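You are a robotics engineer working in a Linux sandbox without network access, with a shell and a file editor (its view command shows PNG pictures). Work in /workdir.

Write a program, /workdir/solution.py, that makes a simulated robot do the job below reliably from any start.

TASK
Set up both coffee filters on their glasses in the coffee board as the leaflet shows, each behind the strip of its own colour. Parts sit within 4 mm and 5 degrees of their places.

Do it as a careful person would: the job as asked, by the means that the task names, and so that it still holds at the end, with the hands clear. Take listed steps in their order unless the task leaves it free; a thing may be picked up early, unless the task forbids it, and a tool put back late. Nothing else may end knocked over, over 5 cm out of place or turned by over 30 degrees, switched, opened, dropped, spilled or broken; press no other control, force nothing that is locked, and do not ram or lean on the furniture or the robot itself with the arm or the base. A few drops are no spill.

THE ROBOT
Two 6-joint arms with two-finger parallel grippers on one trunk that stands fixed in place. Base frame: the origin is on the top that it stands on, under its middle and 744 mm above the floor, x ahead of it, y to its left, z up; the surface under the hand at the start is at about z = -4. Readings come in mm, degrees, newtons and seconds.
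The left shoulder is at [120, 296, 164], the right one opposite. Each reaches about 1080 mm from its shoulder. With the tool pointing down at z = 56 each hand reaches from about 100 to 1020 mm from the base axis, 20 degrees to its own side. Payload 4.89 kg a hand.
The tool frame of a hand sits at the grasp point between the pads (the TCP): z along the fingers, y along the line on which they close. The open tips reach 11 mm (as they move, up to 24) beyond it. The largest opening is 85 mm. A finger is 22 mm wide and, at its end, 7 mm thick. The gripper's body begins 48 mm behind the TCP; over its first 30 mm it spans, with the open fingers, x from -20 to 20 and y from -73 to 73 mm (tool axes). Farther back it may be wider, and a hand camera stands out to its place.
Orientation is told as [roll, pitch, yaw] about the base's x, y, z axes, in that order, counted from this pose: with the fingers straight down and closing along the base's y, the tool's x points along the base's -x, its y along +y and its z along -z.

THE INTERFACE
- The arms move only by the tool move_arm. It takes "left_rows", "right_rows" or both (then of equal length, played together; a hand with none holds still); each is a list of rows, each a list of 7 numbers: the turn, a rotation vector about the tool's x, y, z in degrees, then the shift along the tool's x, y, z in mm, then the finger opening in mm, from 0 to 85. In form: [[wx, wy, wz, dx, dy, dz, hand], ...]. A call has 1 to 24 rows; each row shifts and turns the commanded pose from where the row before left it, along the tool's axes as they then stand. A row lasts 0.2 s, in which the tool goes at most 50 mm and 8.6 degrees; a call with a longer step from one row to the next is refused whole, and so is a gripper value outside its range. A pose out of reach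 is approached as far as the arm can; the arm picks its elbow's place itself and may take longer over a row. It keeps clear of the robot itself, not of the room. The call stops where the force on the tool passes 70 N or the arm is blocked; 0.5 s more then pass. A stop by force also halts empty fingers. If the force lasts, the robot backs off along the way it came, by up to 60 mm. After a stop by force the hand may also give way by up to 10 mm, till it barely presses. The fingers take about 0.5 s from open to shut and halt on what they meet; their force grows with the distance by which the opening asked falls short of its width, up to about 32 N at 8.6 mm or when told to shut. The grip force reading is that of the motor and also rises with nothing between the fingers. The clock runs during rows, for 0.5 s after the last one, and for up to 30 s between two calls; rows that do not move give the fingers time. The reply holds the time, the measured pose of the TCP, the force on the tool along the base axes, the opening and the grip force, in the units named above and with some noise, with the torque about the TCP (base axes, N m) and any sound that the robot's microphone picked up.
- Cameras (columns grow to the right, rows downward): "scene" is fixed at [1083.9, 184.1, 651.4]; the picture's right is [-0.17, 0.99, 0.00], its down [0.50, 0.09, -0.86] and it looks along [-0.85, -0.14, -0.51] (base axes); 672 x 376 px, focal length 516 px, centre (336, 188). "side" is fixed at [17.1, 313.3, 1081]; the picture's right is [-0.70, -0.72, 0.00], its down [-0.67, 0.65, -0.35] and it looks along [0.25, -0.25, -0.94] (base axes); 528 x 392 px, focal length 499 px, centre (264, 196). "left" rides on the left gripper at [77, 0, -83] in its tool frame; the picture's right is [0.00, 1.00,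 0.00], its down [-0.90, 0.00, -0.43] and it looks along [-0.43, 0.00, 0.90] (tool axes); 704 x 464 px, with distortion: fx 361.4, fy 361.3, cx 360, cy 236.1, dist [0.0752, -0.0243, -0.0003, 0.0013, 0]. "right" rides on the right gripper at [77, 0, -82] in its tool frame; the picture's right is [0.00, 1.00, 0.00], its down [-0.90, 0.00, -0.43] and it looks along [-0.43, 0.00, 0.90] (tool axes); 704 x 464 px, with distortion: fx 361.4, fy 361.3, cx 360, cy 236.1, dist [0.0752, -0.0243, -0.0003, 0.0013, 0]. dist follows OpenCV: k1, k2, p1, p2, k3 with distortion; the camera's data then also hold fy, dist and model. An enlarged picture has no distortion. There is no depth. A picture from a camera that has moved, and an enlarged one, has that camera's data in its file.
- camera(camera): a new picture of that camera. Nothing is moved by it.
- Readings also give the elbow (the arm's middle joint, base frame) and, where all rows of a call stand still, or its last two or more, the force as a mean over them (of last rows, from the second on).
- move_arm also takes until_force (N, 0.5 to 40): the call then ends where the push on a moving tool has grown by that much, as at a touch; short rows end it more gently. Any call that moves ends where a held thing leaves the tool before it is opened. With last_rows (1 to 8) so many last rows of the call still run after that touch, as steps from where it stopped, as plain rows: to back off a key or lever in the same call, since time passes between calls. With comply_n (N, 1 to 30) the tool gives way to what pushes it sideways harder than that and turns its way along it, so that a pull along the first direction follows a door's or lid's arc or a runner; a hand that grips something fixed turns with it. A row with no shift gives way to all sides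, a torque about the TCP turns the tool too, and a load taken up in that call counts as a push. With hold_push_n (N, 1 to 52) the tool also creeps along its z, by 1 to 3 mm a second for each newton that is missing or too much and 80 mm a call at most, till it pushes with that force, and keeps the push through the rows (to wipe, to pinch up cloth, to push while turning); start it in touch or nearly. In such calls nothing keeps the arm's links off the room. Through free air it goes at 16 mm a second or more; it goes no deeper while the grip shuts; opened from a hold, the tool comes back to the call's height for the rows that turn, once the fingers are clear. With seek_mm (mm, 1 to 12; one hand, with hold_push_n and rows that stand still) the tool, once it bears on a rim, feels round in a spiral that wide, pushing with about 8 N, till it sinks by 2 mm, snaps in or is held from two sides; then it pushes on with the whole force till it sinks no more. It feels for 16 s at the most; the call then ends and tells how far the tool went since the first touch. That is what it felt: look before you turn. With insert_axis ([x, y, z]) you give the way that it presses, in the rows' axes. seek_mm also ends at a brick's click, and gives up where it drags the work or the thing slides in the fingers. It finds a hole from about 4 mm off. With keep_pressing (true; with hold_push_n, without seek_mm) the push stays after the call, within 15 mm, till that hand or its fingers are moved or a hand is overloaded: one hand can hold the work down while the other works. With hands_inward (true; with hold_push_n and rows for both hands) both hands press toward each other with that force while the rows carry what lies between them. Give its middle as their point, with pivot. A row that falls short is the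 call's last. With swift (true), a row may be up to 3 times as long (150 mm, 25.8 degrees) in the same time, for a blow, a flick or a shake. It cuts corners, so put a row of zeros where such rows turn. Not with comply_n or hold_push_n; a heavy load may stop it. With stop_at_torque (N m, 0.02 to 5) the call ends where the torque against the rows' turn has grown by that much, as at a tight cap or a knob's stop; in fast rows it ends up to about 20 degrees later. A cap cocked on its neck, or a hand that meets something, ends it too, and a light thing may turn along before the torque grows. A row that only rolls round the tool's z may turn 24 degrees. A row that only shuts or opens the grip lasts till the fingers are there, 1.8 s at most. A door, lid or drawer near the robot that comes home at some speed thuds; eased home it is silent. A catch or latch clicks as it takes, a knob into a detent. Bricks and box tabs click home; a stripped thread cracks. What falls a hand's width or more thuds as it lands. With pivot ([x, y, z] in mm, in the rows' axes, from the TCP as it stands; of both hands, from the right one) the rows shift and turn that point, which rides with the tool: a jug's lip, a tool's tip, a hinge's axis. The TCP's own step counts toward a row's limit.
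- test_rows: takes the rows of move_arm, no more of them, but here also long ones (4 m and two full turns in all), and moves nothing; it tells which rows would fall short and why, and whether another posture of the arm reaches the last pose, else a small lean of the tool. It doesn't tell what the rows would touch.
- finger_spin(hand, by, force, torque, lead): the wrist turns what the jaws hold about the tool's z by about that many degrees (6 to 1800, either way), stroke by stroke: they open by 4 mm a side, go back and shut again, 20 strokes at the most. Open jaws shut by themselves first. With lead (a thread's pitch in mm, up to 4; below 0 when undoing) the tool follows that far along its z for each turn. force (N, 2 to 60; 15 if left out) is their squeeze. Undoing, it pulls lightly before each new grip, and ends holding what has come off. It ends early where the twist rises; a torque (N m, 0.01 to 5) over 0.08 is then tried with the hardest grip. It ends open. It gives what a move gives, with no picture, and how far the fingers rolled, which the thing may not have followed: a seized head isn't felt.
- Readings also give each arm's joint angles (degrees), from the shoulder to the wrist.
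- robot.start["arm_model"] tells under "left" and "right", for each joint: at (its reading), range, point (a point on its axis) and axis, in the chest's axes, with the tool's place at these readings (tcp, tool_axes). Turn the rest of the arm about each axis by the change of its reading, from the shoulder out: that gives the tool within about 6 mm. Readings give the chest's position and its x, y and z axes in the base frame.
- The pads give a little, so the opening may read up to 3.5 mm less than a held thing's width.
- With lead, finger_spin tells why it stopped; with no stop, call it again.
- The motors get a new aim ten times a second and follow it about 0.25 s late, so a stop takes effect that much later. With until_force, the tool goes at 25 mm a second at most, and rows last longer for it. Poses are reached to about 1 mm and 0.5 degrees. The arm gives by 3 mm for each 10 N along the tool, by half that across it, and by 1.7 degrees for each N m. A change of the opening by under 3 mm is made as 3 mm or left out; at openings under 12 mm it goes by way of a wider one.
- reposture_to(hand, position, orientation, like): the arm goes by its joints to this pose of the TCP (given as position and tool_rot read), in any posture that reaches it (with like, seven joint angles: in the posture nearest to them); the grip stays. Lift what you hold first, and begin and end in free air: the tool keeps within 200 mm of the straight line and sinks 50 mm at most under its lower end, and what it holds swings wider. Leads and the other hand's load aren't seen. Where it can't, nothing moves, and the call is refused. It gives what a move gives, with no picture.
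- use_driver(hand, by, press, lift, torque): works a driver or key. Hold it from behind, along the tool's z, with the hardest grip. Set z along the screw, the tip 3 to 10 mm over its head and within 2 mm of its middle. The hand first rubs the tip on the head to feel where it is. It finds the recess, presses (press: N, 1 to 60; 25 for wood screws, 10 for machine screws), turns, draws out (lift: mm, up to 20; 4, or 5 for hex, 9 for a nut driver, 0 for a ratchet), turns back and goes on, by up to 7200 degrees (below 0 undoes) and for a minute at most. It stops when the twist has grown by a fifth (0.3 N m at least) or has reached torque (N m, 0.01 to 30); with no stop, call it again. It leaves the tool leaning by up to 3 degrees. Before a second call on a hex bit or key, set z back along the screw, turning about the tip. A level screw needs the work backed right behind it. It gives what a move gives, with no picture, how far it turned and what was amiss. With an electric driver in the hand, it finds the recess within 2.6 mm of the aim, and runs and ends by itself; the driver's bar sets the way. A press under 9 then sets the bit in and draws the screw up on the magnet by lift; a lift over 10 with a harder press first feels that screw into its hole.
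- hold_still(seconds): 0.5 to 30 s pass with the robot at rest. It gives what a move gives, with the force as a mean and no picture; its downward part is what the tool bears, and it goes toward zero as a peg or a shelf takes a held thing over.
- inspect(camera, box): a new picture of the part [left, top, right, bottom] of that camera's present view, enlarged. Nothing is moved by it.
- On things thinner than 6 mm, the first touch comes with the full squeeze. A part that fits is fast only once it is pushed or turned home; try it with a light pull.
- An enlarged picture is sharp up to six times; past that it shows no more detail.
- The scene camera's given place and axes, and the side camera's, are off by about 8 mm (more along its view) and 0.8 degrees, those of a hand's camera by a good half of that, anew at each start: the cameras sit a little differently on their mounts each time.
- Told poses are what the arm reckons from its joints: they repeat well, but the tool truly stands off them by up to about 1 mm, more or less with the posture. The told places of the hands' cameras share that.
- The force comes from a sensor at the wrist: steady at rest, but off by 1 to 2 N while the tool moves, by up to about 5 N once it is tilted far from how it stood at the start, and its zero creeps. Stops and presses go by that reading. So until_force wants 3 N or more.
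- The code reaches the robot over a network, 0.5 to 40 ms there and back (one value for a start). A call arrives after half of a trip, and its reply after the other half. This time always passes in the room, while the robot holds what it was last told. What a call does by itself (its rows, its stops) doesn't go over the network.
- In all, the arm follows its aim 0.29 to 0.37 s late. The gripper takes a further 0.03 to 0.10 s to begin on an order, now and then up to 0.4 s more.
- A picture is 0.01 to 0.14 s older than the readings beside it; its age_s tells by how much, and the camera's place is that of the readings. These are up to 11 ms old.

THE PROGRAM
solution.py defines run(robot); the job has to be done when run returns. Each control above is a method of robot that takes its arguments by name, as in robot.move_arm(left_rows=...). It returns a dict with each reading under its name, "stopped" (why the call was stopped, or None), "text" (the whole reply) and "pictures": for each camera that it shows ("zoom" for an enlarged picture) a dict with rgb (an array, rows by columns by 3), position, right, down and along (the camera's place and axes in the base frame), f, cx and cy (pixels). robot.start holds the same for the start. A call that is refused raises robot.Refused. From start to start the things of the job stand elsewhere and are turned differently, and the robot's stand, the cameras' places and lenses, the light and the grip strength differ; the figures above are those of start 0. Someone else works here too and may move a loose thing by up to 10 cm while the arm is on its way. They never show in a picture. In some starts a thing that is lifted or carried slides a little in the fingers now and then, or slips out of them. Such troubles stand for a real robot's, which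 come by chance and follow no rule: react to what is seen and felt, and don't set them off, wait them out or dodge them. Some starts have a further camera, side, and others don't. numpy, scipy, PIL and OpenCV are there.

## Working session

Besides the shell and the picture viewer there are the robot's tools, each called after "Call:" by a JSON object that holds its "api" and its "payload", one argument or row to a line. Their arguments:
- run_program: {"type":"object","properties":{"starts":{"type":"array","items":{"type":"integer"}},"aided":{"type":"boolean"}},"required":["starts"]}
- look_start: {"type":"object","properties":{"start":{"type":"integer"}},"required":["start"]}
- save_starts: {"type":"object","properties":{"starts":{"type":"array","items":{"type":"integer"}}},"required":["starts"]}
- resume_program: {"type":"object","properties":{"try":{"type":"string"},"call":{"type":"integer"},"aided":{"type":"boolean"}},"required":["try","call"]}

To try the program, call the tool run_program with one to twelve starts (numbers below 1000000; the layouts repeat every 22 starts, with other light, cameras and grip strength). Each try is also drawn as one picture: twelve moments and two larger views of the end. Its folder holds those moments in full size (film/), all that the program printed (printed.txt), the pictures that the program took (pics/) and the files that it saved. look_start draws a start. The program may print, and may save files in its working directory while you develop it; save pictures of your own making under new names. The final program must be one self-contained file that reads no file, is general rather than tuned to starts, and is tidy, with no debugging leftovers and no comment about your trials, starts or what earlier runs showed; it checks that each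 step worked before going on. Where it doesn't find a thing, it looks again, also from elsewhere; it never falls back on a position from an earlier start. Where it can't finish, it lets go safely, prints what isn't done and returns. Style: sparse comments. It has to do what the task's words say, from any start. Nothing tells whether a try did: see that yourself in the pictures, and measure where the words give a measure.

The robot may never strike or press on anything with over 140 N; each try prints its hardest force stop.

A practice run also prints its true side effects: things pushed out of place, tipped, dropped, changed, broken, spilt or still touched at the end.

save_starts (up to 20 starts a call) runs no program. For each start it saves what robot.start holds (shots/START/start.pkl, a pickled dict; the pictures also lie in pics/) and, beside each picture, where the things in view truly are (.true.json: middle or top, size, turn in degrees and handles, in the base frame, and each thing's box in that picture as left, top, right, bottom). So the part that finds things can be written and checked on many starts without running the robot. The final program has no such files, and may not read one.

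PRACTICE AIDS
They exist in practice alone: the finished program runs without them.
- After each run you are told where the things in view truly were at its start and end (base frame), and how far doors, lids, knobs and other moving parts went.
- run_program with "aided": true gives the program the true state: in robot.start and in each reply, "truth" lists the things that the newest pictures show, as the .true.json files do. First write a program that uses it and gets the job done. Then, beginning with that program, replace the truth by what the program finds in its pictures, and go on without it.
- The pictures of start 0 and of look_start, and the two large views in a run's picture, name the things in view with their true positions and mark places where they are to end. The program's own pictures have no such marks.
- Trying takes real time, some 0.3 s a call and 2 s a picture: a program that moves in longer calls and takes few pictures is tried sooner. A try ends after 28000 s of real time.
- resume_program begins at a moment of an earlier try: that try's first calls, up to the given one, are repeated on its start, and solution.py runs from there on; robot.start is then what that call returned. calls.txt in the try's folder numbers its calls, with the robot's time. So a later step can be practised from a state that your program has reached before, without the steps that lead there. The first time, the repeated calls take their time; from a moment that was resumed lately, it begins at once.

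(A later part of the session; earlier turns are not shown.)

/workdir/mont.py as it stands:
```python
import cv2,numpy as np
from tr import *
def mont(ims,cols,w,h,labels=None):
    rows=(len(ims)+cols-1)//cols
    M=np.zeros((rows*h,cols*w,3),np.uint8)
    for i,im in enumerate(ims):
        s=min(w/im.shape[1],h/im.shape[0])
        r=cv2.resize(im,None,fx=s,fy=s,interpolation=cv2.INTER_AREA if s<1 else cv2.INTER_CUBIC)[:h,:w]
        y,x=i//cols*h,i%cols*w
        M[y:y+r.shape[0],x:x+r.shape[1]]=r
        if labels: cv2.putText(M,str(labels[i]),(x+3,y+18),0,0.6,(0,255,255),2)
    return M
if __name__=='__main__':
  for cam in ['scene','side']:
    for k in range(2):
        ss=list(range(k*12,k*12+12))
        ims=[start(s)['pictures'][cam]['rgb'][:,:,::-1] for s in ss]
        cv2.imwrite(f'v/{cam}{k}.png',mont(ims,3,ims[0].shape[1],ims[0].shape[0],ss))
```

```bash
cd /workdir && ls && wc -l src/* && cat src/10_head.py src/30_view.py src/50_outline.py
```

```text
an3.py
an4.py
build.sh
c1.py
dev_rec.py
dev_truth.py
ds.py
e1.py
e2.py
e3.py
e4.py
kin0.py
lay.py
layouts.json
lib.py
mont.py
pics
pv.py
res3.pkl
runs
shots
show.py
solution.py
src
start0
t0.py
t1.py
t2.py
t3.py
tr.py
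v
xlib.py
   92 src/10_head.py
  103 src/20_body.py
  117 src/30_view.py
  101 src/40_room.py
  124 src/50_outline.py
  198 src/60_space.py
   84 src/70_arms.py
   58 src/75_grasp.py
   71 src/78_pilot.py
  227 src/80_job.py
 1175 total
"""Sets up two coffee filters on their glasses in the coffee board.

Lengths are in mm and angles in degrees, in the base frame. A pose of a hand is
(x, y, z, yaw, tilt), with the tilt taken about the line on which the fingers close.
"""
import itertools
from dataclasses import dataclass, field
from functools import cached_property

import cv2
import numpy as np
from scipy import ndimage, optimize
from scipy.spatial.transform import Rotation

UP = np.array([0.0, 0.0, 1.0])
SIDES = {"left": 1, "right": -1}

BOARD = np.array([125.0, 55.0, 22.0])  # half length, half width, height
RECESS_X, RECESS_RADIUS = 65.0, 27.0
STRIP_Y, STRIP = -43.0, np.array([28.0, 6.0])
LEAFLET = np.array([210.0, 193.0, 265.0])  # half width, depth of its foot, height
LEAFLET_LEAN = np.radians(30)


@dataclass(frozen=True)
class Kind:
    name: str
    radius: float
    height: float
    width: float  # between the pads
    grip: float  # height of the fingertips over the part's foot
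    opening: float  # of the fingers on the way in
    release: float  # and on the way out
    seat: float  # height of the foot over the table in the finished filter
    entry: float  # how far it sinks into the part below


GLASS = Kind("glass", 29.0, 75.0, 57.2, 48.0, 85.0, 72.0, 12.0, 10.0)
PLATE = Kind("plate", 40.0, 21.0, 79.6, 4.0, 85.0, 85.0, 78.0, 9.0)
CHAMBER = Kind("chamber", 27.5, 55.0, 53.6, 32.0, 80.0, 68.0, 90.0, 9.0)
PRESS = Kind("press", 23.0, 32.0, 11.5, 24.0, 40.0, 14.5, 108.0, 37.0)
LID = Kind("lid", 29.5, 27.0, 16.0, 15.0, 40.0, 30.0, 139.0, 6.0)
KINDS = (GLASS, PLATE, CHAMBER, PRESS, LID)  # in the leaflet's order


@dataclass(eq=False)
class Part:
    kind: Kind
    foot: np.ndarray
    colour: str = ""
    axis: np.ndarray = field(default_factory=UP.copy)


class Trouble(Exception):
    """A step did not work."""


def wrap(angle):
    return (angle + 180) % 360 - 180


def length(vectors):
    return np.sqrt(np.sum(np.square(vectors), axis=-1))


def unit(vectors):
    return vectors / np.maximum(length(vectors), 1e-9)[..., None]


def heading(angle):
    angle = np.radians(angle)
    return np.stack([np.cos(angle), np.sin(angle), 0 * angle], -1)


def bearing(vector):
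    return np.degrees(np.arctan2(vector[..., 1], vector[..., 0]))


def grid(*axes):
    return np.stack(np.meshgrid(*axes, indexing="ij"), -1).reshape(-1, len(axes)).astype(float)


def from_frame(frame, points):
    """Points given in an upright frame (x, y, z, yaw), in the base frame."""
    frame, points = np.asarray(frame, float), np.asarray(points, float)
    yaw = frame[..., 3]
    return (frame[..., :3] + points[..., :1] * heading(yaw) + points[..., 1:2] * heading(yaw + 90)
            + points[..., 2:] * UP)


def into_frame(frame, points):
    return (points - frame[:3]) @ np.stack([heading(frame[3]), heading(frame[3] + 90), UP], -1)


# ---------------------------------------------------------------- pictures

CONTRASTS = np.array([[0.33, 1.2, 0.4], [0.34, -1.2, 0.4], [0.33, 0.0, -0.8]], np.float32)
FAINT = 0.006  # a slope that is as likely grain as an edge


class View:
    """A picture and its camera. The mount (shift, turn, change of focal length) corrects the told camera."""

    def __init__(self, picture, mount, blockers):
        self.mount, self.blockers = mount, blockers
        self.told_place = np.array(picture["position"], float)
        self.told_axes = np.array([picture[key] for key in ("right", "down", "along")], float).T
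        self.focal = np.array([picture["f"], picture.get("fy", picture["f"])], float)
        self.centre = np.array([picture["cx"], picture["cy"]], float) - 0.5
        self.dist = np.array(picture.get("dist", np.zeros(5)), float)
        self.rgb = np.asarray(picture["rgb"], np.uint8)
        self.tensors = {}

    @property
    def place(self):
        return self.told_place + self.told_axes @ self.mount[:3]

    @property
    def axes(self):
        return self.told_axes @ cv2.Rodrigues(np.radians(self.mount[3:6]))[0]

    def project(self, points):
        local = (np.asarray(points, float) - self.place) @ self.axes
        depth = np.maximum(local[..., 2], 1.0)
        x, y = local[..., 0] / depth, local[..., 1] / depth
        k1, k2, p1, p2, k3 = self.dist
        r2 = x * x + y * y
        gain = 1 + r2 * (k1 + r2 * (k2 + r2 * k3))
        bent = np.stack([x * gain + 2 * p1 * x * y + p2 * (r2 + 2 * x * x),
                         y * gain + 2 * p2 * x * y + p1 * (r2 + 2 * y * y)], -1)
        return np.where(r2[..., None] < 2.5, bent, -9) * self.focal * (1 + self.mount[6]) + self.centre

    def scale(self, point):
        """Pixels per mm at a point."""
        return self.focal[0] / max((point - self.told_place) @ self.told_axes[:, 2], 1.0)

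    def sees(self, points, border=3):
        """Which points lie in the picture and are not hidden by the robot."""
        points = np.asarray(points, float)
        pixels = self.project(points)
        inside = ((pixels > border) & (pixels < np.array(self.rgb.shape[1::-1]) - 1 - border)).all(-1)
        return inside & (sample(self.robot_depth, pixels, cv2.INTER_NEAREST) > length(points - self.place))

    @cached_property
    def robot_depth(self):
        depth = np.full(self.rgb.shape[:2], 1e5, np.float32)
        for corners in sorted(self.blockers, key=lambda c: -length(c.mean(0) - self.place)):
            local = (corners - self.place) @ self.axes
            if local[:, 2].max() > 20 and not ((local.min(0) < 0) & (local.max(0) > 0)).all():
                flat = local[:, :2] / np.maximum(local[:, 2:], 10)
                flat *= 1 + self.dist[0] * np.minimum(length(flat), 0.85)[:, None] ** 2
                hull = cv2.convexHull((flat * self.focal + self.centre).astype(np.int32))
                cv2.fillConvexPoly(depth, hull, float(length(local.mean(0))))
        return depth

    @cached_property
    def tones(self):
        """Redness, blueness and brightness of each pixel, as logarithms."""
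        red, green, blue = cv2.split(np.log(cv2.GaussianBlur(self.rgb.astype(np.float32), (0, 0), 0.8) + 6))
        return cv2.merge([red - green, blue - green, green])

    @cached_property
    def table_tone(self):
        """The commonest green among the places where the table may be."""
        spots = grid(np.arange(-100, 600, 6), np.arange(-650, 650, 6), [0])
        tones = sample(self.tones, self.project(spots[self.sees(spots)]))
        tones = np.vstack([tones, self.tones[::40, ::40].reshape(-1, 3)])
        weights = np.clip(-0.02 - tones[:, 0], 0.002, 0.1) * (tones[:, 1] < 0.02) * (tones[:, 2] > 3.8)
        counts, reds, blues = np.histogram2d(*tones[:, :2].T, 60, [[-0.9, 0.3]] * 2, weights=weights)
        i, j = np.unravel_index(ndimage.gaussian_filter(counts, 1.5).argmax(), counts.shape)
        off = length(tones[:, :2] - [reds[i] + 0.01, blues[j] + 0.01])
        return np.median(tones[off <= max(0.08, off.min())], 0)

    def slopes(self, blur):
        """The colour gradient's structure tensor: its trace, and its direction as a doubled angle."""
        if blur not in self.tensors:
            image = cv2.GaussianBlur(np.sqrt(self.rgb.astype(np.float32) + 6), (0, 0), blur) @ CONTRASTS
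            image *= blur * np.exp(-self.table_tone[2] / 2)
            dx, dy = (cv2.Sobel(image, -1, k, 1 - k, scale=1 / 8) for k in (1, 0))
            xx, yy, xy = (dx * dx).sum(-1), (dy * dy).sum(-1), (dx * dy).sum(-1)
            self.tensors[blur] = cv2.merge([xx + yy, xx - yy, 2 * xy])
        return self.tensors[blur]

    def tone(self, points):
        """The tones at points, counted from the table's."""
        return sample(self.tones, self.project(points)) - self.table_tone


def sample(image, pixels, how=cv2.INTER_LINEAR):
    flat = np.asarray(pixels, np.float32).reshape(-1, 2)
    padded = np.zeros((len(flat) // 1024 + 1, 1024, 2), np.float32)
    padded.reshape(-1, 2)[:len(flat)] = flat
    values = cv2.remap(image, padded, None, how, borderMode=cv2.BORDER_REPLICATE)
    return values.reshape(-1, *image.shape[2:])[:len(flat)].reshape(pixels.shape[:-1] + image.shape[2:])


def is_table(tone):
    red, blue, bright = np.moveaxis(tone, -1, 0)
    return (red > -0.16) & (red + 0.35 * blue < 0.09) & (blue > -0.2) & (blue < 0.14) & (bright > -0.8)


def is_wood(tone):
    red, blue, bright = np.moveaxis(tone, -1, 0)
    return (red + 0.4 * blue > 0.33) & (blue > -0.55) & (bright > -1.15) & (bright < 0.3)


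def is_paper(tone):
    red, blue, bright = np.moveaxis(tone, -1, 0)
    return (red + 0.35 * blue > 0.12) & (red < 0.42) & (bright > -0.3)


# ---------------------------------------------------------------- outlines

# Circular edges (radius, height, face): face is 1 where the edge bounds an upper face, -1 for a lower one.
# The first is the rim by which the part is located.
CIRCLES = {GLASS: [(29.0, 75.0, 1), (26.5, 75.0, 1)],
           PLATE: [(40.0, 21.0, 1), (28.5, 18.0, 1), (40.0, 8.5, -1), (24.0, 0.0, -1)],
           CHAMBER: [(24.5, 55.0, 1), (27.5, 54.5, 1), (26.5, 0.0, -1)],
           PRESS: [(23.0, 4.0, 1), (23.0, 0.0, -1), (5.5, 32.0, 1)],
           LID: [(29.5, 7.0, 1), (7.5, 27.0, 1), (7.5, 15.0, -1), (23.2, 0.0, -1)]}
# Walls (radius and height below, radius and height above).
WALLS = {GLASS: (25.5, 0, 29.0, 75), PLATE: (40.0, 8.5, 40.0, 21), CHAMBER: (26.5, 0, 26.5, 52),
         PRESS: (5.5, 18, 5.5, 32), LID: (7.5, 15, 7.5, 27)}


def rim_height(kind):
    return CIRCLES[kind][0][1]


def part_outline(kind, feet, axes, eye, spacing=3.0):
    """Edge points, their tangents and whether they face the eye, for many poses of a part."""
    feet, axes = np.broadcast_arrays(np.atleast_2d(feet), axes)
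    high = np.sum((eye - feet) * axes, 1)[:, None]
    toward = eye - feet - high * axes + 1e-6
    out = length(toward)[:, None]
    points, tangents, shown = [], [], []
    for radius, height, face in CIRCLES[kind]:
        angles = np.linspace(0, 360, int(2 * np.pi * radius / spacing), endpoint=False)
        ring = radius * heading(angles) + height * UP
        points.append(np.broadcast_to(ring, (len(feet), *ring.shape)))
        tangents.append(np.broadcast_to(heading(angles + 90), points[-1].shape))
        shown.append((face * (high - height) > 0) | (ring[:, 0] * out > radius ** 2) | (kind is GLASS))
    r0, h0, r1, h1 = WALLS[kind]
    shares = np.linspace(0.1, 0.9, int((h1 - h0) / spacing / 1.5) + 1)[:, None]
    for side in (-1, 1):
        limb = heading(side * np.degrees(np.arccos(np.minimum(r1 / out, 1))))
        points.append((r0 + (r1 - r0) * shares) * limb + (h0 + (h1 - h0) * shares) * UP)
        tangents.append(np.broadcast_to(unit((r1 - r0) * limb + (h1 - h0) * UP), points[-1].shape))
        shown.append(np.broadcast_to(np.clip(2 * (out - r1) / np.hypot(out, high), 0, 1), points[-1].shape[:2]))
    points, tangents, shown = (np.concatenate(column, 1) for column in (points, tangents, shown))
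    for radius, height, _ in CIRCLES[kind] * (kind is not GLASS):
        t = (height - points[..., 2]) / (high - points[..., 2] + 1e-6)
        crossing = np.hypot(points[..., 0] + t * (out - points[..., 0]), points[..., 1] * (1 - t))
        shown = shown * ~((t > 0) & (t < 1) & (crossing < radius - 0.5) & (abs(height - points[..., 2]) > 5))
    frames = np.stack([unit(toward), np.cross(axes, unit(toward)), axes], 1)
    return feet[:, None] + points @ frames, tangents @ frames, shown


def board_outline(frames, eye):
    def rectangle(middle, half, sides=range(4)):
        for k in sides:
            normal, tangent = heading(90.0 * k), heading(90.0 * k + 90)
            for offset in np.arange(3 - half[1 - k % 2], half[1 - k % 2] - 2, 4):
                yield middle + half[k % 2] * normal + offset * tangent, tangent

    local = into_frame(frames[0], eye)
    edges = [*rectangle(BOARD[2] * UP, BOARD),
             *rectangle(0 * UP, BOARD, [k for k in range(4) if local @ heading(90.0 * k) > BOARD[k % 2] + 20])]
    for x in (-RECESS_X, RECESS_X):
        edges += rectangle(np.array([x, STRIP_Y, BOARD[2]]), STRIP)
        edges += [([x, 0, BOARD[2]] + RECESS_RADIUS * heading(a), heading(a + 90)) for a in np.arange(0.0, 360, 8)]
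    points, tangents = np.array(edges).swapaxes(0, 1)
    return (from_frame(frames[:, None], points), from_frame(frames[:, None] * [0, 0, 0, 1], tangents),
            np.ones((len(frames), len(points))))


def edge_match(view, outline, blur):
    """For each outline: how strong the edges under it are, which share of it they bear out, which share is seen."""
    points, tangents, shown = outline
    pixels = view.project(points)
    dx, dy = np.moveaxis(unit(view.project(points + tangents) - pixels), -1, 0)
    trace, cosine, sine = np.moveaxis(sample(view.slopes(blur), pixels), -1, 0)
    across = (cosine * (dy * dy - dx * dx) - 2 * sine * dx * dy) / (trace + FAINT ** 2)
    agreement = np.maximum(across, 0) ** 3
    seen = shown * view.sees(points)
    total = np.maximum(seen.sum(1), 0.3 * shown.sum(1))
    return ((seen * agreement * trace ** 0.3).sum(1) / total, (seen * agreement).sum(1) / total,
            seen.sum(1) / shown.sum(1))


def sight_frame(view, point):
    """Steps of about one pixel for a thing at a point: two across the line of sight, and the line itself."""
    ray = unit(point - view.place)
    right = unit(np.cross(view.axes[:, 1], ray))
    return np.array([right, np.cross(ray, right), ray]) / view.scale(point)


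def fit_part(view, kind, foot, reach, slack=0.03):
    """Fits an upright part near a guess; its distance may change by the share slack. Gives the foot and its support."""
    rim = foot + rim_height(kind) * UP
    steps, scale, distance = sight_frame(view, rim), view.scale(rim), length(rim - view.place)
    steps[2] *= distance / kind.radius

    def match(shifts, blur, spacing=3.0):
        return edge_match(view, part_outline(kind, foot + shifts @ steps, UP, view.place, spacing), blur)

    def score(shifts):
        return match(shifts, 0.8)[0] * (abs(shifts[:, 2]) <= slack * kind.radius * scale)

    blur = 0.8 if reach * scale < 9 else 1.6
    offsets = np.arange(-reach * scale, reach * scale + 1, 1.8 * blur)
    shifts = grid(offsets, offsets, [0])
    starts = shifts[np.argsort(-match(shifts, blur, 6.0)[0])[:2]]
    best, _ = max((climb(score, start, [blur] * 3, 6) for start in starts), key=lambda pair: pair[1])
    _, support, seen = match(best[None], 0.8)
    return foot + best @ steps, support[0] * (seen[0] > 0.6)


def fit_board(view, frame, reach):
    """Fits the board near a guess. Gives its frame and the share of its edges that the picture bears out."""
    steps, scale = np.eye(4), view.scale(frame[:3])
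    steps[:3, :3] = sight_frame(view, frame[:3] + BOARD[2] * UP)
    steps[2] *= length(frame[:3] - view.place) / 100
    steps[3] *= 0.6 / scale
    best = np.zeros(4)
    for blur, stride, rounds in ((4.0, reach * scale / 3, 3), (1.6, 2.0, 2), (0.8, 0.8, 5)):
        def score(shifts):
            return edge_match(view, board_outline(frame + shifts @ steps, view.place), blur)[0]

        best, _ = climb(score, best, [stride] * 4, rounds)
    frame = frame + best @ steps
    _, support, seen = edge_match(view, board_outline(frame[None], view.place), 0.8)
    return frame, support[0] * (seen[0] > 0.4)
```

```bash
cd /workdir && cat dev_rec.py ds.py c1.py dev_truth.py && ls runs | tail -20 && ls runs/012_start50/pics | head -30
```

```text
import pickle, time, traceback
_out = []
def print(*a): _out.append(' '.join(map(str, a)))
class Rec:
    def __init__(s, robot):
        s.r = robot; s.start = robot.start; s.Refused = robot.Refused; s.log = []; s.last = robot.start; s.n = 0
        s.truth = robot.start.get('truth'); s.tag = ''; s.keep('start', robot.start)
    def keep(s, name, o):
        for c, p in (o.get('pictures') or {}).items():
            s.log.append(dict(n=s.n, cam=c, tag=s.tag, where=[f.name for f in traceback.extract_stack()[-7:-2]], truth=o.get('truth'),
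                              reading={k: v for k, v in s.last.items() if k.startswith(('left', 'right', 'time'))}))
    def __getattr__(s, name):
        def call(**kw):
            s.n += 1
            o = getattr(s.r, name)(**kw)
            if 'left_position' in o and name != 'test_rows': s.last = o
            if o.get('pictures'): s.truth = o.get('truth'); s.keep(name, o)
            odd = [l for l in o['text'].split('\n') if not l.startswith(('left_', 'right_', 'time', 'chest', 'head')) and 'joints allow' not in l and 'mean force' not in l]
            if name == 'move_arm' and odd and 'until_force' not in kw or name == 'test_rows' and 'short' in o['text']: print('  #', s.n, name, str(odd)[:300])
            return o
        return call
plain_run = run
def run(robot):
    r = Rec(robot); t = time.time(); c = time.process_time()
    old = Job.set_up
    def set_up(self, kind, colour):
        r.tag = f'{colour} {kind.name}'; print(r.tag, 'call', r.n, 't', r.last['time']); old(self, kind, colour)
    Job.set_up = set_up
    try: plain_run(r)
    finally:
        Job.set_up = old
        pickle.dump(r.log, open('log.pkl', 'wb')); print('real', round(time.time() - t), 'cpu', round(time.process_time() - c))
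        open('out.txt', 'w').write('\n'.join(_out) + '\n'); _out.clear()
from lib import *
import pickle,glob,json,time,sys
from pv import load
from mont import mont
KN={K.name:K for K in KINDS}
class R:
    def __init__(s,reading): s.start=reading
def entries(run):
    mounts={c:np.zeros(7) for c in ('left','right','scene','side','zoom')}; out=[]
    for e in pickle.load(open(run+'/log.pkl','rb')):
        e['file']=f"{run}/pics/{e['n']:03d}_{e['cam']}.png"; e['mount']=mounts[e['cam']]; e['arms']=Arms(R(e['reading'])); out.append(e)
    return out,mounts
def view(e):
    a=e['arms']; return View(load(e['file']),e['mount'],robot_hulls({h:a.pose(h) for h in SIDES},{h:a.gap(h) for h in SIDES},e['cam']))
def things(e):
    for t in e['truth']:
        n=t['name'].split(); yield KN.get(n[-1],n[-1]),n[0],np.r_[t['centre'][:2],t['foot_top_z'][0]],t
def draw(im,v,outline,col=(0,0,255),z=1):
    P,_,sh=outline
    for p in v.project(P[0][sh[0]>0.3]): cv2.circle(im,tuple(((p+.5)*z*8-4).astype(int)),6,col,-1,cv2.LINE_AA,3)
RUNS=sorted(glob.glob('runs/01[12]_*'))
from ds import *
from multiprocessing import Pool
def cal(run):
    E,M=entries(run); E=[e for e in E if e['cam'] in SIDES and 'check_load' not in e['where']]
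    lvl=min(f[2] for e in E for k,c,f,t in things(e)); txt=run
    for it,(reach,slack) in enumerate(((12,.08),(3,.02))):
        obs={h:[] for h in SIDES}
        for e in (E[:16] if it==0 else E):
            v=view(e); TT=list(things(e))
            for k,c,f,t in TT:
                if k in KINDS and t['tilt']==0 and f[2]<lvl+2 and v.sees(f+rim_height(k)*UP,25) and unit(v.place-f)[2]>.7:
                    g,sup=fit_part(v,k,f,reach,slack)
                    if sup>.5: obs[e['cam']].append((v,f+rim_height(k)*UP,v.project(g+rim_height(k)*UP),k,length(g-v.place)/length(f-v.place)))
            v.tensors.clear(); v.__dict__.pop('tones',0); v.__dict__.pop('robot_depth',0)
        for h in SIDES:
            def res(m):
                M[h][:]=m; return np.concatenate([(v.project(X)-u)/np.hypot(.3,.5*v.scale(X)) for v,X,u,*_ in obs[h]])
            r=optimize.least_squares(res,M[h].copy(),loss='soft_l1'); M[h][:]=r.x
            if it: txt+=f"\n  {h} {len(obs[h])} {r.x[:6].round(2)} f {r.x[6]*100:.2f}% rms {np.median(abs(r.fun))*1.48:.2f} "+' '.join(f"{k.name}:{100*np.median([o[4]-1 for o in obs[h] if o[3] is k]):.1f}" for k in KINDS)
    print(txt,flush=True); pickle.dump(M,open(run+'/mounts.pkl','wb'))
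if __name__=='__main__':
    np.set_printoptions(suppress=True)
    with Pool(2) as p: p.map(cal,sys.argv[1:] or RUNS,1)


class Eyes:
    def __init__(s, arms, space): s.arms, s.space, s.views = arms, space, []; s.held = None
    def view(s, c, p):
        return View(p, np.zeros(7), robot_hulls({h: s.arms.pose(h) for h in SIDES}, {h: s.arms.gap(h) for h in SIDES}, c))
    def begin(s):
        s.views = [s.view(c, p) for c, p in s.arms.robot.start['pictures'].items()]
        s.space.table, s.space.table_half = find_table(s.views, -4); s.space.set_walls()
    def recess(s, colour): return from_frame(s.space.board, [RECESS_X * (1 if colour == 'gold' else -1), 0, 0])
    def feel_level(s, z): print('level felt', round(z, 2), 'true', s.space.level)
    def look(s, hand):
        o = s.arms.robot.camera(camera=hand); v = s.view(hand, o['pictures'][hand]); sp = s.space
        for t in o['truth']:
            f = np.r_[t['centre'][:2], t['foot_top_z'][0]]; n = t['name'].split(); kind = {K.name: K for K in KINDS}.get(n[-1])
            if n[-1] == 'board':
                new = sp.board is None
                if not new and length(sp.board[:3] - f) > 1.5: print('  board moved', f - sp.board[:3])
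                sp.board = np.r_[f, t['yaw']]; sp.level = f[2]
                if new:
                    s.views.append(v); sp.leaflet = find_leaflet(s.views, sp.board); sp.set_walls()
            if kind and not (f[2] > sp.level + 8 and length(f - s.arms.pose(hand)[:3]) < 80 and s.arms.orders[hand] < kind.width):
                same = [p for p in sp.parts if p.kind is kind and p.colour == n[0] and (kind is not GLASS or length(p.foot - f) < 110)]
                if same:
                    p = min(same, key=lambda p: length(p.foot - f))
                    if length(p.foot - f) > 1.5 or t['tilt']: print('  moved', t['name'], (f - p.foot).round(1), t['tilt'])
                    p.foot = f
                elif v.sees(f + 20 * UP, 30): sp.parts.append(Part(kind, f, n[0]))
        return v
    def check_load(s, hand, load):
        o = s.arms.robot.camera(camera=hand); place, axes = s.arms.frame(hand)
        t = min((t for t in o['truth'] if load.kind.name in t['name']), key=lambda t: length(t['centre'] - place))
        d = (t['centre'] - place) @ axes - load.foot - load.axis * load.kind.height / 2
        print('  load', hand, s.arms.pose(hand)[3:].round(), d.round(1), t['tilt'], s.arms.gap(hand))
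003_start12
003_start19
004_start19
006_start11
007_start0
008_start15
009_start1
010_start13
011_start0
012_start13
012_start47
012_start49
012_start50
012_start52
012_start53
012_start55
012_start56
012_start62
012_start64
000_left.json
000_left.png
000_right.json
000_right.png
000_scene.json
000_scene.png
000_side.json
000_side.png
003_right.json
003_right.png
007_right.json
007_right.png
010_right.json
010_right.png
014_right.json
014_right.png
017_right.json
017_right.png
022_right.json
022_right.png
030_left.json
030_left.png
036_left.json
036_left.png
039_left.json
039_left.png
044_left.json
044_left.png
057_right.json
057_right.png
```

```bash
cd /workdir && cat src/20_body.py src/40_room.py src/60_space.py
```

```text
# ---------------------------------------------------------------- the robot's body

UPPER_ARM, FOREARM, WRIST_OFFSET, WRIST_LINK, TOOL_LENGTH = 425.0, 392.0, 134.0, 100.0, 242.0
CAMERA_PLACE = np.array([77.0, 0.0, -83.0])  # in the tool's frame
FOOTPLATE = np.array([100.0, 100.0, 12.0])  # under each arm: half sizes and height
POLE_FOOT = np.array([0.0, 0.0, 62.0, 55.0])  # x, y, top, radius
POLE_BRACKET = np.array([-26.0, 0.0, 86.0, 0.0]), np.array([91.0, 30.0, 22.0])  # frame, half sizes
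POLE = [((-8, 0, 100), (-150, 0, 750), 23), ((-140, -50, 885), (-140, 50, 885), 110)]


def shoulder(hand):
    return np.array([60.0, 420.0 * SIDES[hand], 164.0])


def other(hand):
    return "left" if hand == "right" else "right"


def tip_reach(gap):
    """How far the fingertips reach beyond the TCP at an opening."""
    return np.sqrt(57.15 ** 2 - (gap / 2 - 5.7) ** 2) - 32.85


def tool_axes(poses):
    ahead, tilt = heading(poses[..., 3]), np.radians(poses[..., 4:5])
    return np.stack([np.sin(tilt) * UP - np.cos(tilt) * ahead, heading(poses[..., 3] + 90),
                     -np.cos(tilt) * UP - np.sin(tilt) * ahead], -1)


def solve_arm(hand, poses):
    """The links as capsules (end, end, radius) for many poses, and how far the joints stay from their limits."""
    side, base, axes = SIDES[hand], shoulder(hand), tool_axes(poses)
    along = axes[..., 2]
    wrist = poses[:, :3] - TOOL_LENGTH * along
    reach = length((wrist - base)[:, :2])
    swing = bearing(wrist - base) + side * np.degrees(np.arcsin(WRIST_OFFSET / np.maximum(reach, WRIST_OFFSET)))
    ahead, inward = heading(swing), heading(swing - 90 * side)
    link = side * np.cross(inward, along)
    bend = np.degrees(np.arcsin(np.minimum(length(link), 1)))
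    link = unit(link)
    knuckle = wrist - WRIST_LINK * link
    out, rise = np.sum((knuckle - base) * ahead, 1), knuckle[:, 2] - base[2]
    span = np.hypot(out, rise)
    lean = np.arctan2(out, rise) - np.arccos(np.clip(
        (UPPER_ARM ** 2 + span ** 2 - FOREARM ** 2) / (2 * UPPER_ARM * span), -1, 1))
    elbow = base + UPPER_ARM * (ahead * np.sin(lean)[:, None] + UP * np.cos(lean)[:, None])
    roll = np.degrees(np.arctan2(-np.sum(axes[..., 1] * link, 1), -np.sum(axes[..., 0] * link, 1)))
    slack = np.min([3 * (162 - abs(wrap(swing))), 3 * (165 - abs(roll)), 3 * (np.degrees(lean) + 85),
                    3 * (bend - 25), span - 156, 795 - span, reach - 165], 0)
    links = {"shoulder": (base + 38 * inward, base + 158 * inward, 62),
             "upper arm": (base + 138 * inward, elbow + 138 * inward, 52),
             "elbow": (elbow + 10 * inward, elbow + 150 * inward, 62),
             "forearm": (elbow + 7 * inward, knuckle - 127 * inward, 42),
             "wrist 1": (knuckle - 147 * inward, knuckle - 7 * inward, 42),
             "wrist 2": (knuckle - 20 * link, knuckle + 100 * link, 42),
             "wrist 3": (wrist - 20 * along, wrist + 135 * along, 42)}
    return links, slack


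def hand_spheres(gap):
    """Spheres (x, y, z, radius) in the tool's frame that fill the fingers, the gripper and its camera."""
    tip, half = tip_reach(gap), gap / 2
    finger = [(x, half + 4, tip - 3.5, 4) for x in (-7.5, 0, 7.5)]
    finger += [(x, half + 7, tip - back, 7.5) for x in (-4.5, 4.5) for back in (13, 23, 33)]
    finger += [(x, half + y, tip - 49, 11) for x in (-6, 6) for y in (9, 23)]
    finger += [(0, half / 2 + 37, tip / 2 - 62, 16), (0, 50, -80, 17), (0, half / 2 + 8, tip / 2 - 62, 20)]
    body = [(0, 0, -72, 26), (0, 0, -100, 40), (-45, 0, -85, 17), (-45, 0, -102, 17),
            (56, 0, -108, 12), (84, 0, -95, 23)]
    return np.vstack([finger, np.array(finger) * [1, -1, 1, 1], body])


def fixed_capsules():
    posts = [(shoulder(hand) + low * UP, shoulder(hand) + high * UP, radius)
             for hand in SIDES for low, high, radius in ((-164, -150, 76), (-150, 12, 62))]
    return posts + [(np.array(a, float), np.array(b, float), radius) for a, b, radius in POLE]


def arm_capsules(hand, pose):
    links, _ = solve_arm(hand, pose[None])
    axes = tool_axes(pose)
    gripper = [((0, -50, -55), (0, 50, -55), 28), ((0, -48, -5), (0, 48, -5), 25), ((-45, 0, -92), (84, 0, -95), 24)]
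    return ([(a[0], b[0], radius) for a, b, radius in links.values()]
            + [(pose[:3] + axes @ a, pose[:3] + axes @ b, radius) for a, b, radius in gripper])


def robot_hulls(poses, gaps, camera):
    """Point sets whose hulls cover the robot, as a camera may see it."""
    ball = unit(grid(*[(-1, 0, 1)] * 3))
    capsules = fixed_capsules()
    ring = POLE_FOOT[3] * heading(np.arange(0.0, 360, 30))
    hulls = [np.vstack([ring, ring + POLE_FOOT[2] * UP]), POLE_BRACKET[0][:3] + grid(*[(-1, 1)] * 3) * POLE_BRACKET[1]]
    for hand, pose in poses.items():
        capsules += arm_capsules(hand, pose)[:4 if hand == camera else None]
        hulls.append(shoulder(hand) * [1, 1, 0] + grid((-1, 1), (-1, 1), (0, 1)) * FOOTPLATE)
    if camera in poses:
        tip, half = tip_reach(gaps[camera]), gaps[camera] / 2
        for box in (grid((-14, 14), (half - 2, half + 17), (tip - 42, tip + 3)),
                    grid((-22, 22), (half - 2, half + 38), (tip - 60, tip - 36)),
                    grid((-22, 22), (0, 75), (-75, -42))):
            hulls += [poses[camera][:3] + (box * [1, y, 1]) @ tool_axes(poses[camera]).T for y in (-1, 1)]
    return hulls + [np.vstack([a + radius * ball, b + radius * ball]) for a, b, radius in capsules]


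# ---------------------------------------------------------------- the room

def climb(score, start, steps, rounds=6):
    """Pattern search; the score takes many candidates at once."""
    best, steps = np.array(start, float), np.array(steps, float)
    moves = grid(*[(0, -1, 1) if step else (0,) for step in steps])
    for _ in range(rounds):
        for _ in range(10):
            scores = score(best + moves * steps)
            best += moves[scores.argmax()] * steps
            if scores.argmax() == 0:
                break
        steps *= 0.6
    return best, scores.max()


def find_table(views, level):
    """The table top as an upright frame at its middle, and its half sizes."""
    step = 12
    axis = np.arange(-1320, 1321, step)
    cells = grid(axis, axis, [level])
    green, other = np.zeros((2, len(cells)))
    for view in views:
        steep = unit(view.place - cells)[:, 2]
        weight = view.sees(cells) * (steep > 0.25) * np.minimum(1, 600 * steep / length(view.place - cells))
        table = is_table(view.tone(cells))
        green, other = np.maximum(green, weight * table), np.maximum(other, weight * ~table)
    votes = (np.where(green > 0.3 * other, 1.0, -0.5 * (other > 0)) - 0.01).reshape(len(axis), -1)
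    best = -np.inf, None, None
    for yaw in np.arange(-45.0, 45.0):
        turned = ndimage.rotate(votes, -yaw, reshape=False, order=1)
        spans = [slice(len(axis) // 2 - 30, len(axis) // 2 + 30)] * 2
        for k in (0, 1) * 3:
            sums = np.cumsum(np.r_[0, turned[:, spans[1]].sum(1) if k == 0 else turned[spans[0]].sum(0)])
            end = max(1, (sums - np.minimum.accumulate(sums)).argmax())
            spans[k] = slice(sums[:end].argmin(), end)
        total = turned[tuple(spans)].sum()
        if total > best[0]:
            best = total, yaw, np.array([[axis[span.start], axis[span.stop - 1]] for span in spans])
    _, yaw, limits = best
    return np.r_[from_frame([0, 0, level, yaw], np.r_[limits.mean(1), 0]), yaw], (np.ptp(limits, axis=1) + step) / 2


def board_likeness(view, frames):
    """How well a picture shows wood, two bright strips and table all round at each of these frames."""
    frames = frames[:, None]
    wood = grid([-118, -100, -20, 0, 20, 100, 118], [-48, -20, 20, 48], [BOARD[2]])
    strips = grid([-83, -65, -47, 47, 65, 83], [STRIP_Y - 2, STRIP_Y + 2], [BOARD[2]])
    around = np.vstack([grid(np.linspace(-110, 110, 6), [-72, 72], [11]), grid([-142, 142], [-40, 0, 40], [11])])
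    wood, strips, around = (from_frame(frames, points) for points in (wood, strips, around))
    tones = view.tone(wood)
    lift = view.tone(strips)[..., 2] - np.median(tones[..., 2], axis=1)[:, None]
    return (0.5 * (is_wood(tones) & view.sees(wood)).mean(1) + 0.3 * np.clip(lift / 0.45, 0, 1).mean(1)
            + 0.2 * is_table(view.tone(around)).mean(1))


def find_board(views, level):
    """The board's rough frame, with the strips on its -y side, or None."""
    step = 4
    xs, ys = np.arange(-400, 900, step), np.arange(-900, 900, step)
    cells = grid(xs, ys, [level + BOARD[2]])
    best = None, 0.72
    for view in views:
        wood = (is_wood(view.tone(cells)) & view.sees(cells)).reshape(len(xs), -1)
        labels, _ = ndimage.label(ndimage.binary_opening(ndimage.binary_closing(wood), iterations=2))
        shares = np.bincount(labels.ravel()) * step ** 2 / (4 * BOARD[0] * BOARD[1])
        for label in np.flatnonzero((shares > 0.3) & (shares < 2.2)):
            middle = cells[labels.ravel() == label].mean(0)
            frames = grid(*[np.arange(-30, 31, 10)] * 2, [level], np.arange(0, 360, 8)) + np.r_[middle[:2], 0, 0]
            for frame in frames[np.argsort(-board_likeness(view, frames))[:4]]:
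                found = climb(lambda many: board_likeness(view, many), frame, [6, 6, 0, 4], 4)
                best = max(best, found, key=lambda pair: pair[1])
    return best[0]


def find_leaflet(views, board):
    """The frame at the middle of the leaflet's front edge, from its outline against the table."""
    def on_sheet(xs, heights):
        return np.array([[x, z * np.tan(LEAFLET_LEAN), z] for x in xs for z in heights])

    across, heights = np.linspace(-200, 200, 9), [8, 20, 50, 90, 140, 200, 250]
    sheet = on_sheet(across, heights)
    beside = np.vstack([on_sheet([-235, -220, 220, 235], heights[:4]), grid(across, [-8, -22], [0])])

    def likeness(frames):
        inner, outer = from_frame(frames[:, None], sheet), from_frame(frames[:, None], beside)
        total = np.zeros(len(frames))
        for view in views:
            tones = view.tone(inner)
            votes = (view.sees(inner) * (0.5 * is_paper(tones) - 1.5 * is_table(tones))).sum(1)
            tones = view.tone(outer)
            votes += (view.sees(outer) * (0.7 * is_table(tones) - 1.0 * is_paper(tones))).sum(1)
            total += votes * min(1.0, 600 / length(view.place - board[:3]))
        return total

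    guesses = grid(np.arange(-240, 241, 30), np.arange(90, 400, 20), [0], np.arange(-36, 37, 9))
    frames = np.c_[from_frame(board, guesses[:, :3]), board[3] + guesses[:, 3]]
    found = [climb(likeness, frame, [12, 12, 0, 4], 4) for frame in frames[np.argsort(-likeness(frames))[:4]]]
    return max(found, key=lambda pair: pair[1])[0]


# ---------------------------------------------------------------- keeping clear

def to_capsules(points, capsules):
    a, b, radii = (np.array(column, float) for column in zip(*capsules))
    along = b - a
    squares = np.sum(along * along, 1)
    reach = points @ along.T - np.sum(a * along, 1)
    t = np.clip(reach / squares, 0, 1)
    to_ends = np.sum(points * points, -1)[..., None] - 2 * points @ a.T + np.sum(a * a, 1)
    return (np.sqrt(np.maximum(to_ends - 2 * t * reach + t * t * squares, 0)) - radii).min(-1)


def to_box(points, frame, half):
    beyond = abs(into_frame(frame, points)) - half
    return length(np.maximum(beyond, 0)) + np.minimum(beyond.max(-1), 0)


def to_posts(points, posts):
    """Distance to upright cylinders (x, y, top, radius)."""
    x, y, top, radius = np.array(posts).T
    out = np.hypot(points[..., :1] - x, points[..., 1:2] - y) - radius
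    over = points[..., 2:] - top
    return (np.hypot(np.maximum(out, 0), np.maximum(over, 0)) + np.minimum(np.maximum(out, over), 0)).min(-1)


def part_spheres(part):
    """Spheres on the outline of a part, in the frame that the part is given in."""
    kind, turn = part.kind, Rotation.align_vectors([part.axis], [UP])[0]
    ring = (kind.radius - 3) * heading(np.arange(0.0, 360, 45))
    heights = (4,) if kind in (PRESS, LID) else np.linspace(4, kind.height - 4, 3)
    centres = part.foot + turn.apply(np.vstack([ring + height * UP for height in heights]))
    return np.c_[centres, np.full(len(centres), 4.0)]


def arm_spheres(hand, poses, gap, load=None):
    """Centres (pose, sphere, xyz), radii and names of the spheres that fill an arm; its links; its joints' slack."""
    links, slack = solve_arm(hand, poses)
    centres, radii, names = [], [], []
    for name, (a, b, radius) in links.items():
        count = 9 if name.endswith("arm") else 4
        centres.append(np.linspace(a, b, count, axis=1))
        radii += [radius] * count
        names += [name.split()[0]] * count
    spheres = hand_spheres(gap) if load is None else np.vstack([hand_spheres(gap), part_spheres(load)])
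    centres.append(poses[:, None, :3] + spheres[:, :3] @ tool_axes(poses).transpose(0, 2, 1))
    names += ["gripper" if radius > 11 else "finger" for radius in spheres[:, 3]]
    return np.concatenate(centres, 1), np.r_[radii, spheres[:, 3]], np.array(names), links, slack


def travel(a, b):
    return length((b - a) * [1, 1, 1, 1.5, 4])


def unwound(hand, poses):
    """The same poses with the yaw counted the way round that the wrist can turn."""
    poses = np.array(poses, float)
    outward = bearing(poses[..., :3] - TOOL_LENGTH * tool_axes(poses)[..., 2] - shoulder(hand)) + 20 * SIDES[hand]
    poses[..., 3] = outward + wrap(poses[..., 3] - outward)
    return poses


class Space:
    """What is known of the room, and how an arm gets through it."""

    def __init__(self):
        self.level = 0.0
        self.walls, self.parts = [], []
        self.table = self.table_half = self.board = self.leaflet = None
        self.unknown_height = LEAFLET[2] + 20  # of whatever has not been seen yet
        self.random = np.random.default_rng(0)

    def set_walls(self):
        """The table's end on the reader's left stands against a wall; till the board tells which, both may."""
        ends = [(heading(self.table[3] + 90 * k), self.table_half[k % 2]) for k in range(4)]
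        if self.board is None:
            ends = sorted(ends, key=lambda end: -end[1])[:2]
        else:
            ends = [min(ends, key=lambda end: end[0] @ heading(self.board[3]))]
        self.walls = [(normal, normal @ self.table[:3] + half) for normal, half in ends]

    def on_table(self, points):
        """How far points lie inside the table's edges."""
        return (self.table_half - abs(into_frame(self.table, points)[..., :2])).min(-1)

    def to_leaflet(self, points):
        middle = np.r_[from_frame(self.leaflet, LEAFLET * [0, 0.5, 0.5]), self.leaflet[3]]
        before = into_frame(self.leaflet, points) @ [0, -np.cos(LEAFLET_LEAN), np.sin(LEAFLET_LEAN)]
        return np.maximum(to_box(points, middle, LEAFLET * [1, 0.5, 0.5]), before)

    def to_things(self, points, skip=()):
        """Distance to all that stands on the table, less the margin that each thing is given."""
        posts = [POLE_FOOT + [0, 0, 4, 4]]
        for part in self.parts:
            if part not in skip:
                spheres = part_spheres(part)
                middle = spheres[:, :2].mean(0)
                top = max(spheres[:, 2].max() + 4, part.foot[2] + part.kind.height * part.axis[2])
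                posts.append(np.r_[middle, top + 3, length(spheres[:, :2] - middle).max() + 6])
        room = [to_posts(points, posts), to_box(points, *POLE_BRACKET) - 6]
        room += [to_box(points, np.r_[shoulder(hand)[:2], 0, 0], FOOTPLATE) - 2 for hand in SIDES]
        if self.board is not None and "board" not in skip:
            room.append(to_box(points, self.board, BOARD) - 3)
        if self.leaflet is not None:
            room.append(self.to_leaflet(points) - 10)
        return np.min(room, 0)

    def clearance(self, hand, poses, gap, load=None, idle=None, skip=()):
        """For each pose, the room left beyond the margins: to walls, to the table's surroundings, to things on
        the table, to the robot and to the joints' limits. idle is the pose of the other hand."""
        poses = np.atleast_2d(poses)
        if len(poses) > 200:
            return np.concatenate([self.clearance(hand, poses[i:i + 200], gap, load, idle, skip)
                                   for i in range(0, len(poses), 200)])
        centres, radii, names, links, slack = arm_spheres(hand, poses, gap, load)
        padded = radii + np.where(names == "finger", 8.0, 22.0)
        to_wall = np.min([offset - centres @ normal for normal, offset in self.walls], 0)
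        walls = (to_wall - radii).min(1) - 20
        capsules = fixed_capsules()[-len(POLE):] + ([] if idle is None else arm_capsules(other(hand), idle))
        robot = [(to_capsules(centres, capsules) - padded).min(1)]

        outer = np.isin(names, ("wrist", "gripper", "finger"))
        centres, radii, padded, names = centres[:, outer], radii[outer], padded[outer], names[outer]
        # Furniture lines the wall, so near it the hands stay over the table.
        fence = self.on_table(centres) + np.clip(to_wall[:, outer] - 650, 110, 320) - radii
        over = centres[..., 2] - self.level - self.unknown_height - 4 + 1e3 * ("table" in skip) * (names == "finger")
        things = np.minimum(self.to_things(centres, skip), over) - radii
        robot.append((to_capsules(centres, fixed_capsules()) - padded).min(1))
        for name in ("shoulder", "upper arm", "forearm"):
            a, b, radius = links[name]
            along, offsets = (b - a)[:, None], centres - a[:, None]
            t = np.clip(np.sum(offsets * along, -1) / np.sum(along * along, -1), 0, 1)
            room = length(offsets - t[..., None] * along) - radius - padded
            robot.append(room[:, (names != "wrist") | (name != "forearm")].min(1))
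        return np.stack([walls, fence.min(1), things.min(1), np.min(robot, 0), 3 * slack], -1)

    def route(self, hand, start, goal, gap, load=None, idle=None):
        """Poses between which straight moves lead from start to goal."""
        start, goal = unwound(hand, [start, goal])
        at_start, at_goal = self.clearance(hand, [start, goal], gap, load, idle) - 1.5
        for wanted, slope in ((14.0, 0.1), (3.0, 0.01)):
            def free(a, b):
                poses = np.linspace(a, b, int(travel(a, b) / 12) + 2)
                for some in (poses[len(poses) // 8::max(1, len(poses) // 4)], poses):
                    need = np.minimum(at_start + slope * travel(some, start)[:, None],
                                      at_goal + slope * travel(some, goal)[:, None])
                    if (self.clearance(hand, some, gap, load, idle) < np.minimum(need, wanted)).any():
                        return False
                return True

            path = self.plain_route(start, goal, free) or self.grown_route(hand, start, goal, free)
            if path:
                return path
        raise Trouble(f"the {hand} arm finds no clear way")

    @staticmethod
    def plain_route(start, goal, free):
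        """Straight, or up, across and down."""
        if free(start, goal):
            return [start, goal]
        for rise in (0, 25, 55, 90, 140, 200):
            a, b = start.copy(), goal.copy()
            a[2] = b[2] = max(start[2], goal[2]) + rise
            if free(a, b) and free(start, a) and free(b, goal):
                return [start, a, b, goal]
        return None

    def grown_route(self, hand, start, goal, free):
        """Grows a random tree from each end till they meet, then cuts the corners."""
        trees = [[[start]], [[goal]]]

        def grow(tree, aim, limit):
            branch = tree[int(travel(np.array([b[-1] for b in tree]), aim).argmin())]
            tip = branch[-1] + (aim - branch[-1]) * min(1.0, limit / (travel(branch[-1], aim) + 1e-6))
            if not free(branch[-1], tip):
                return None
            tree.append(branch + [tip])
            return tree[-1]

        for k in range(700):
            if k % 4 < 2:
                near = trees[k % 2][self.random.integers(len(trees[k % 2]))][-1]
                aim = near + self.random.normal([0, 0, 40, 0, 0], [50, 50, 40, 15, 6]) * self.random.uniform(0.3, 2)
            else:
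                out, swing, z, roll, tilt = self.random.uniform([200, -140, 150, -140, -40], [700, 140, 600, 140, 40])
                aim = np.r_[shoulder(hand)[:2] + out * heading(swing)[:2], z, swing + roll, tilt]
            branch = grow(trees[k % 2], aim, 150)
            link = branch and grow(trees[1 - k % 2], branch[-1], np.inf)
            if link:
                path = branch + link[-2::-1]
                path = path[::-1] if k % 2 else path
                short = [0]
                while short[-1] < len(path) - 1:
                    short.append(next((j for j in range(len(path) - 1, short[-1] + 1, -1)
                                       if free(path[short[-1]], path[j])), short[-1] + 1))
                return [path[j] for j in short]
        return None
```

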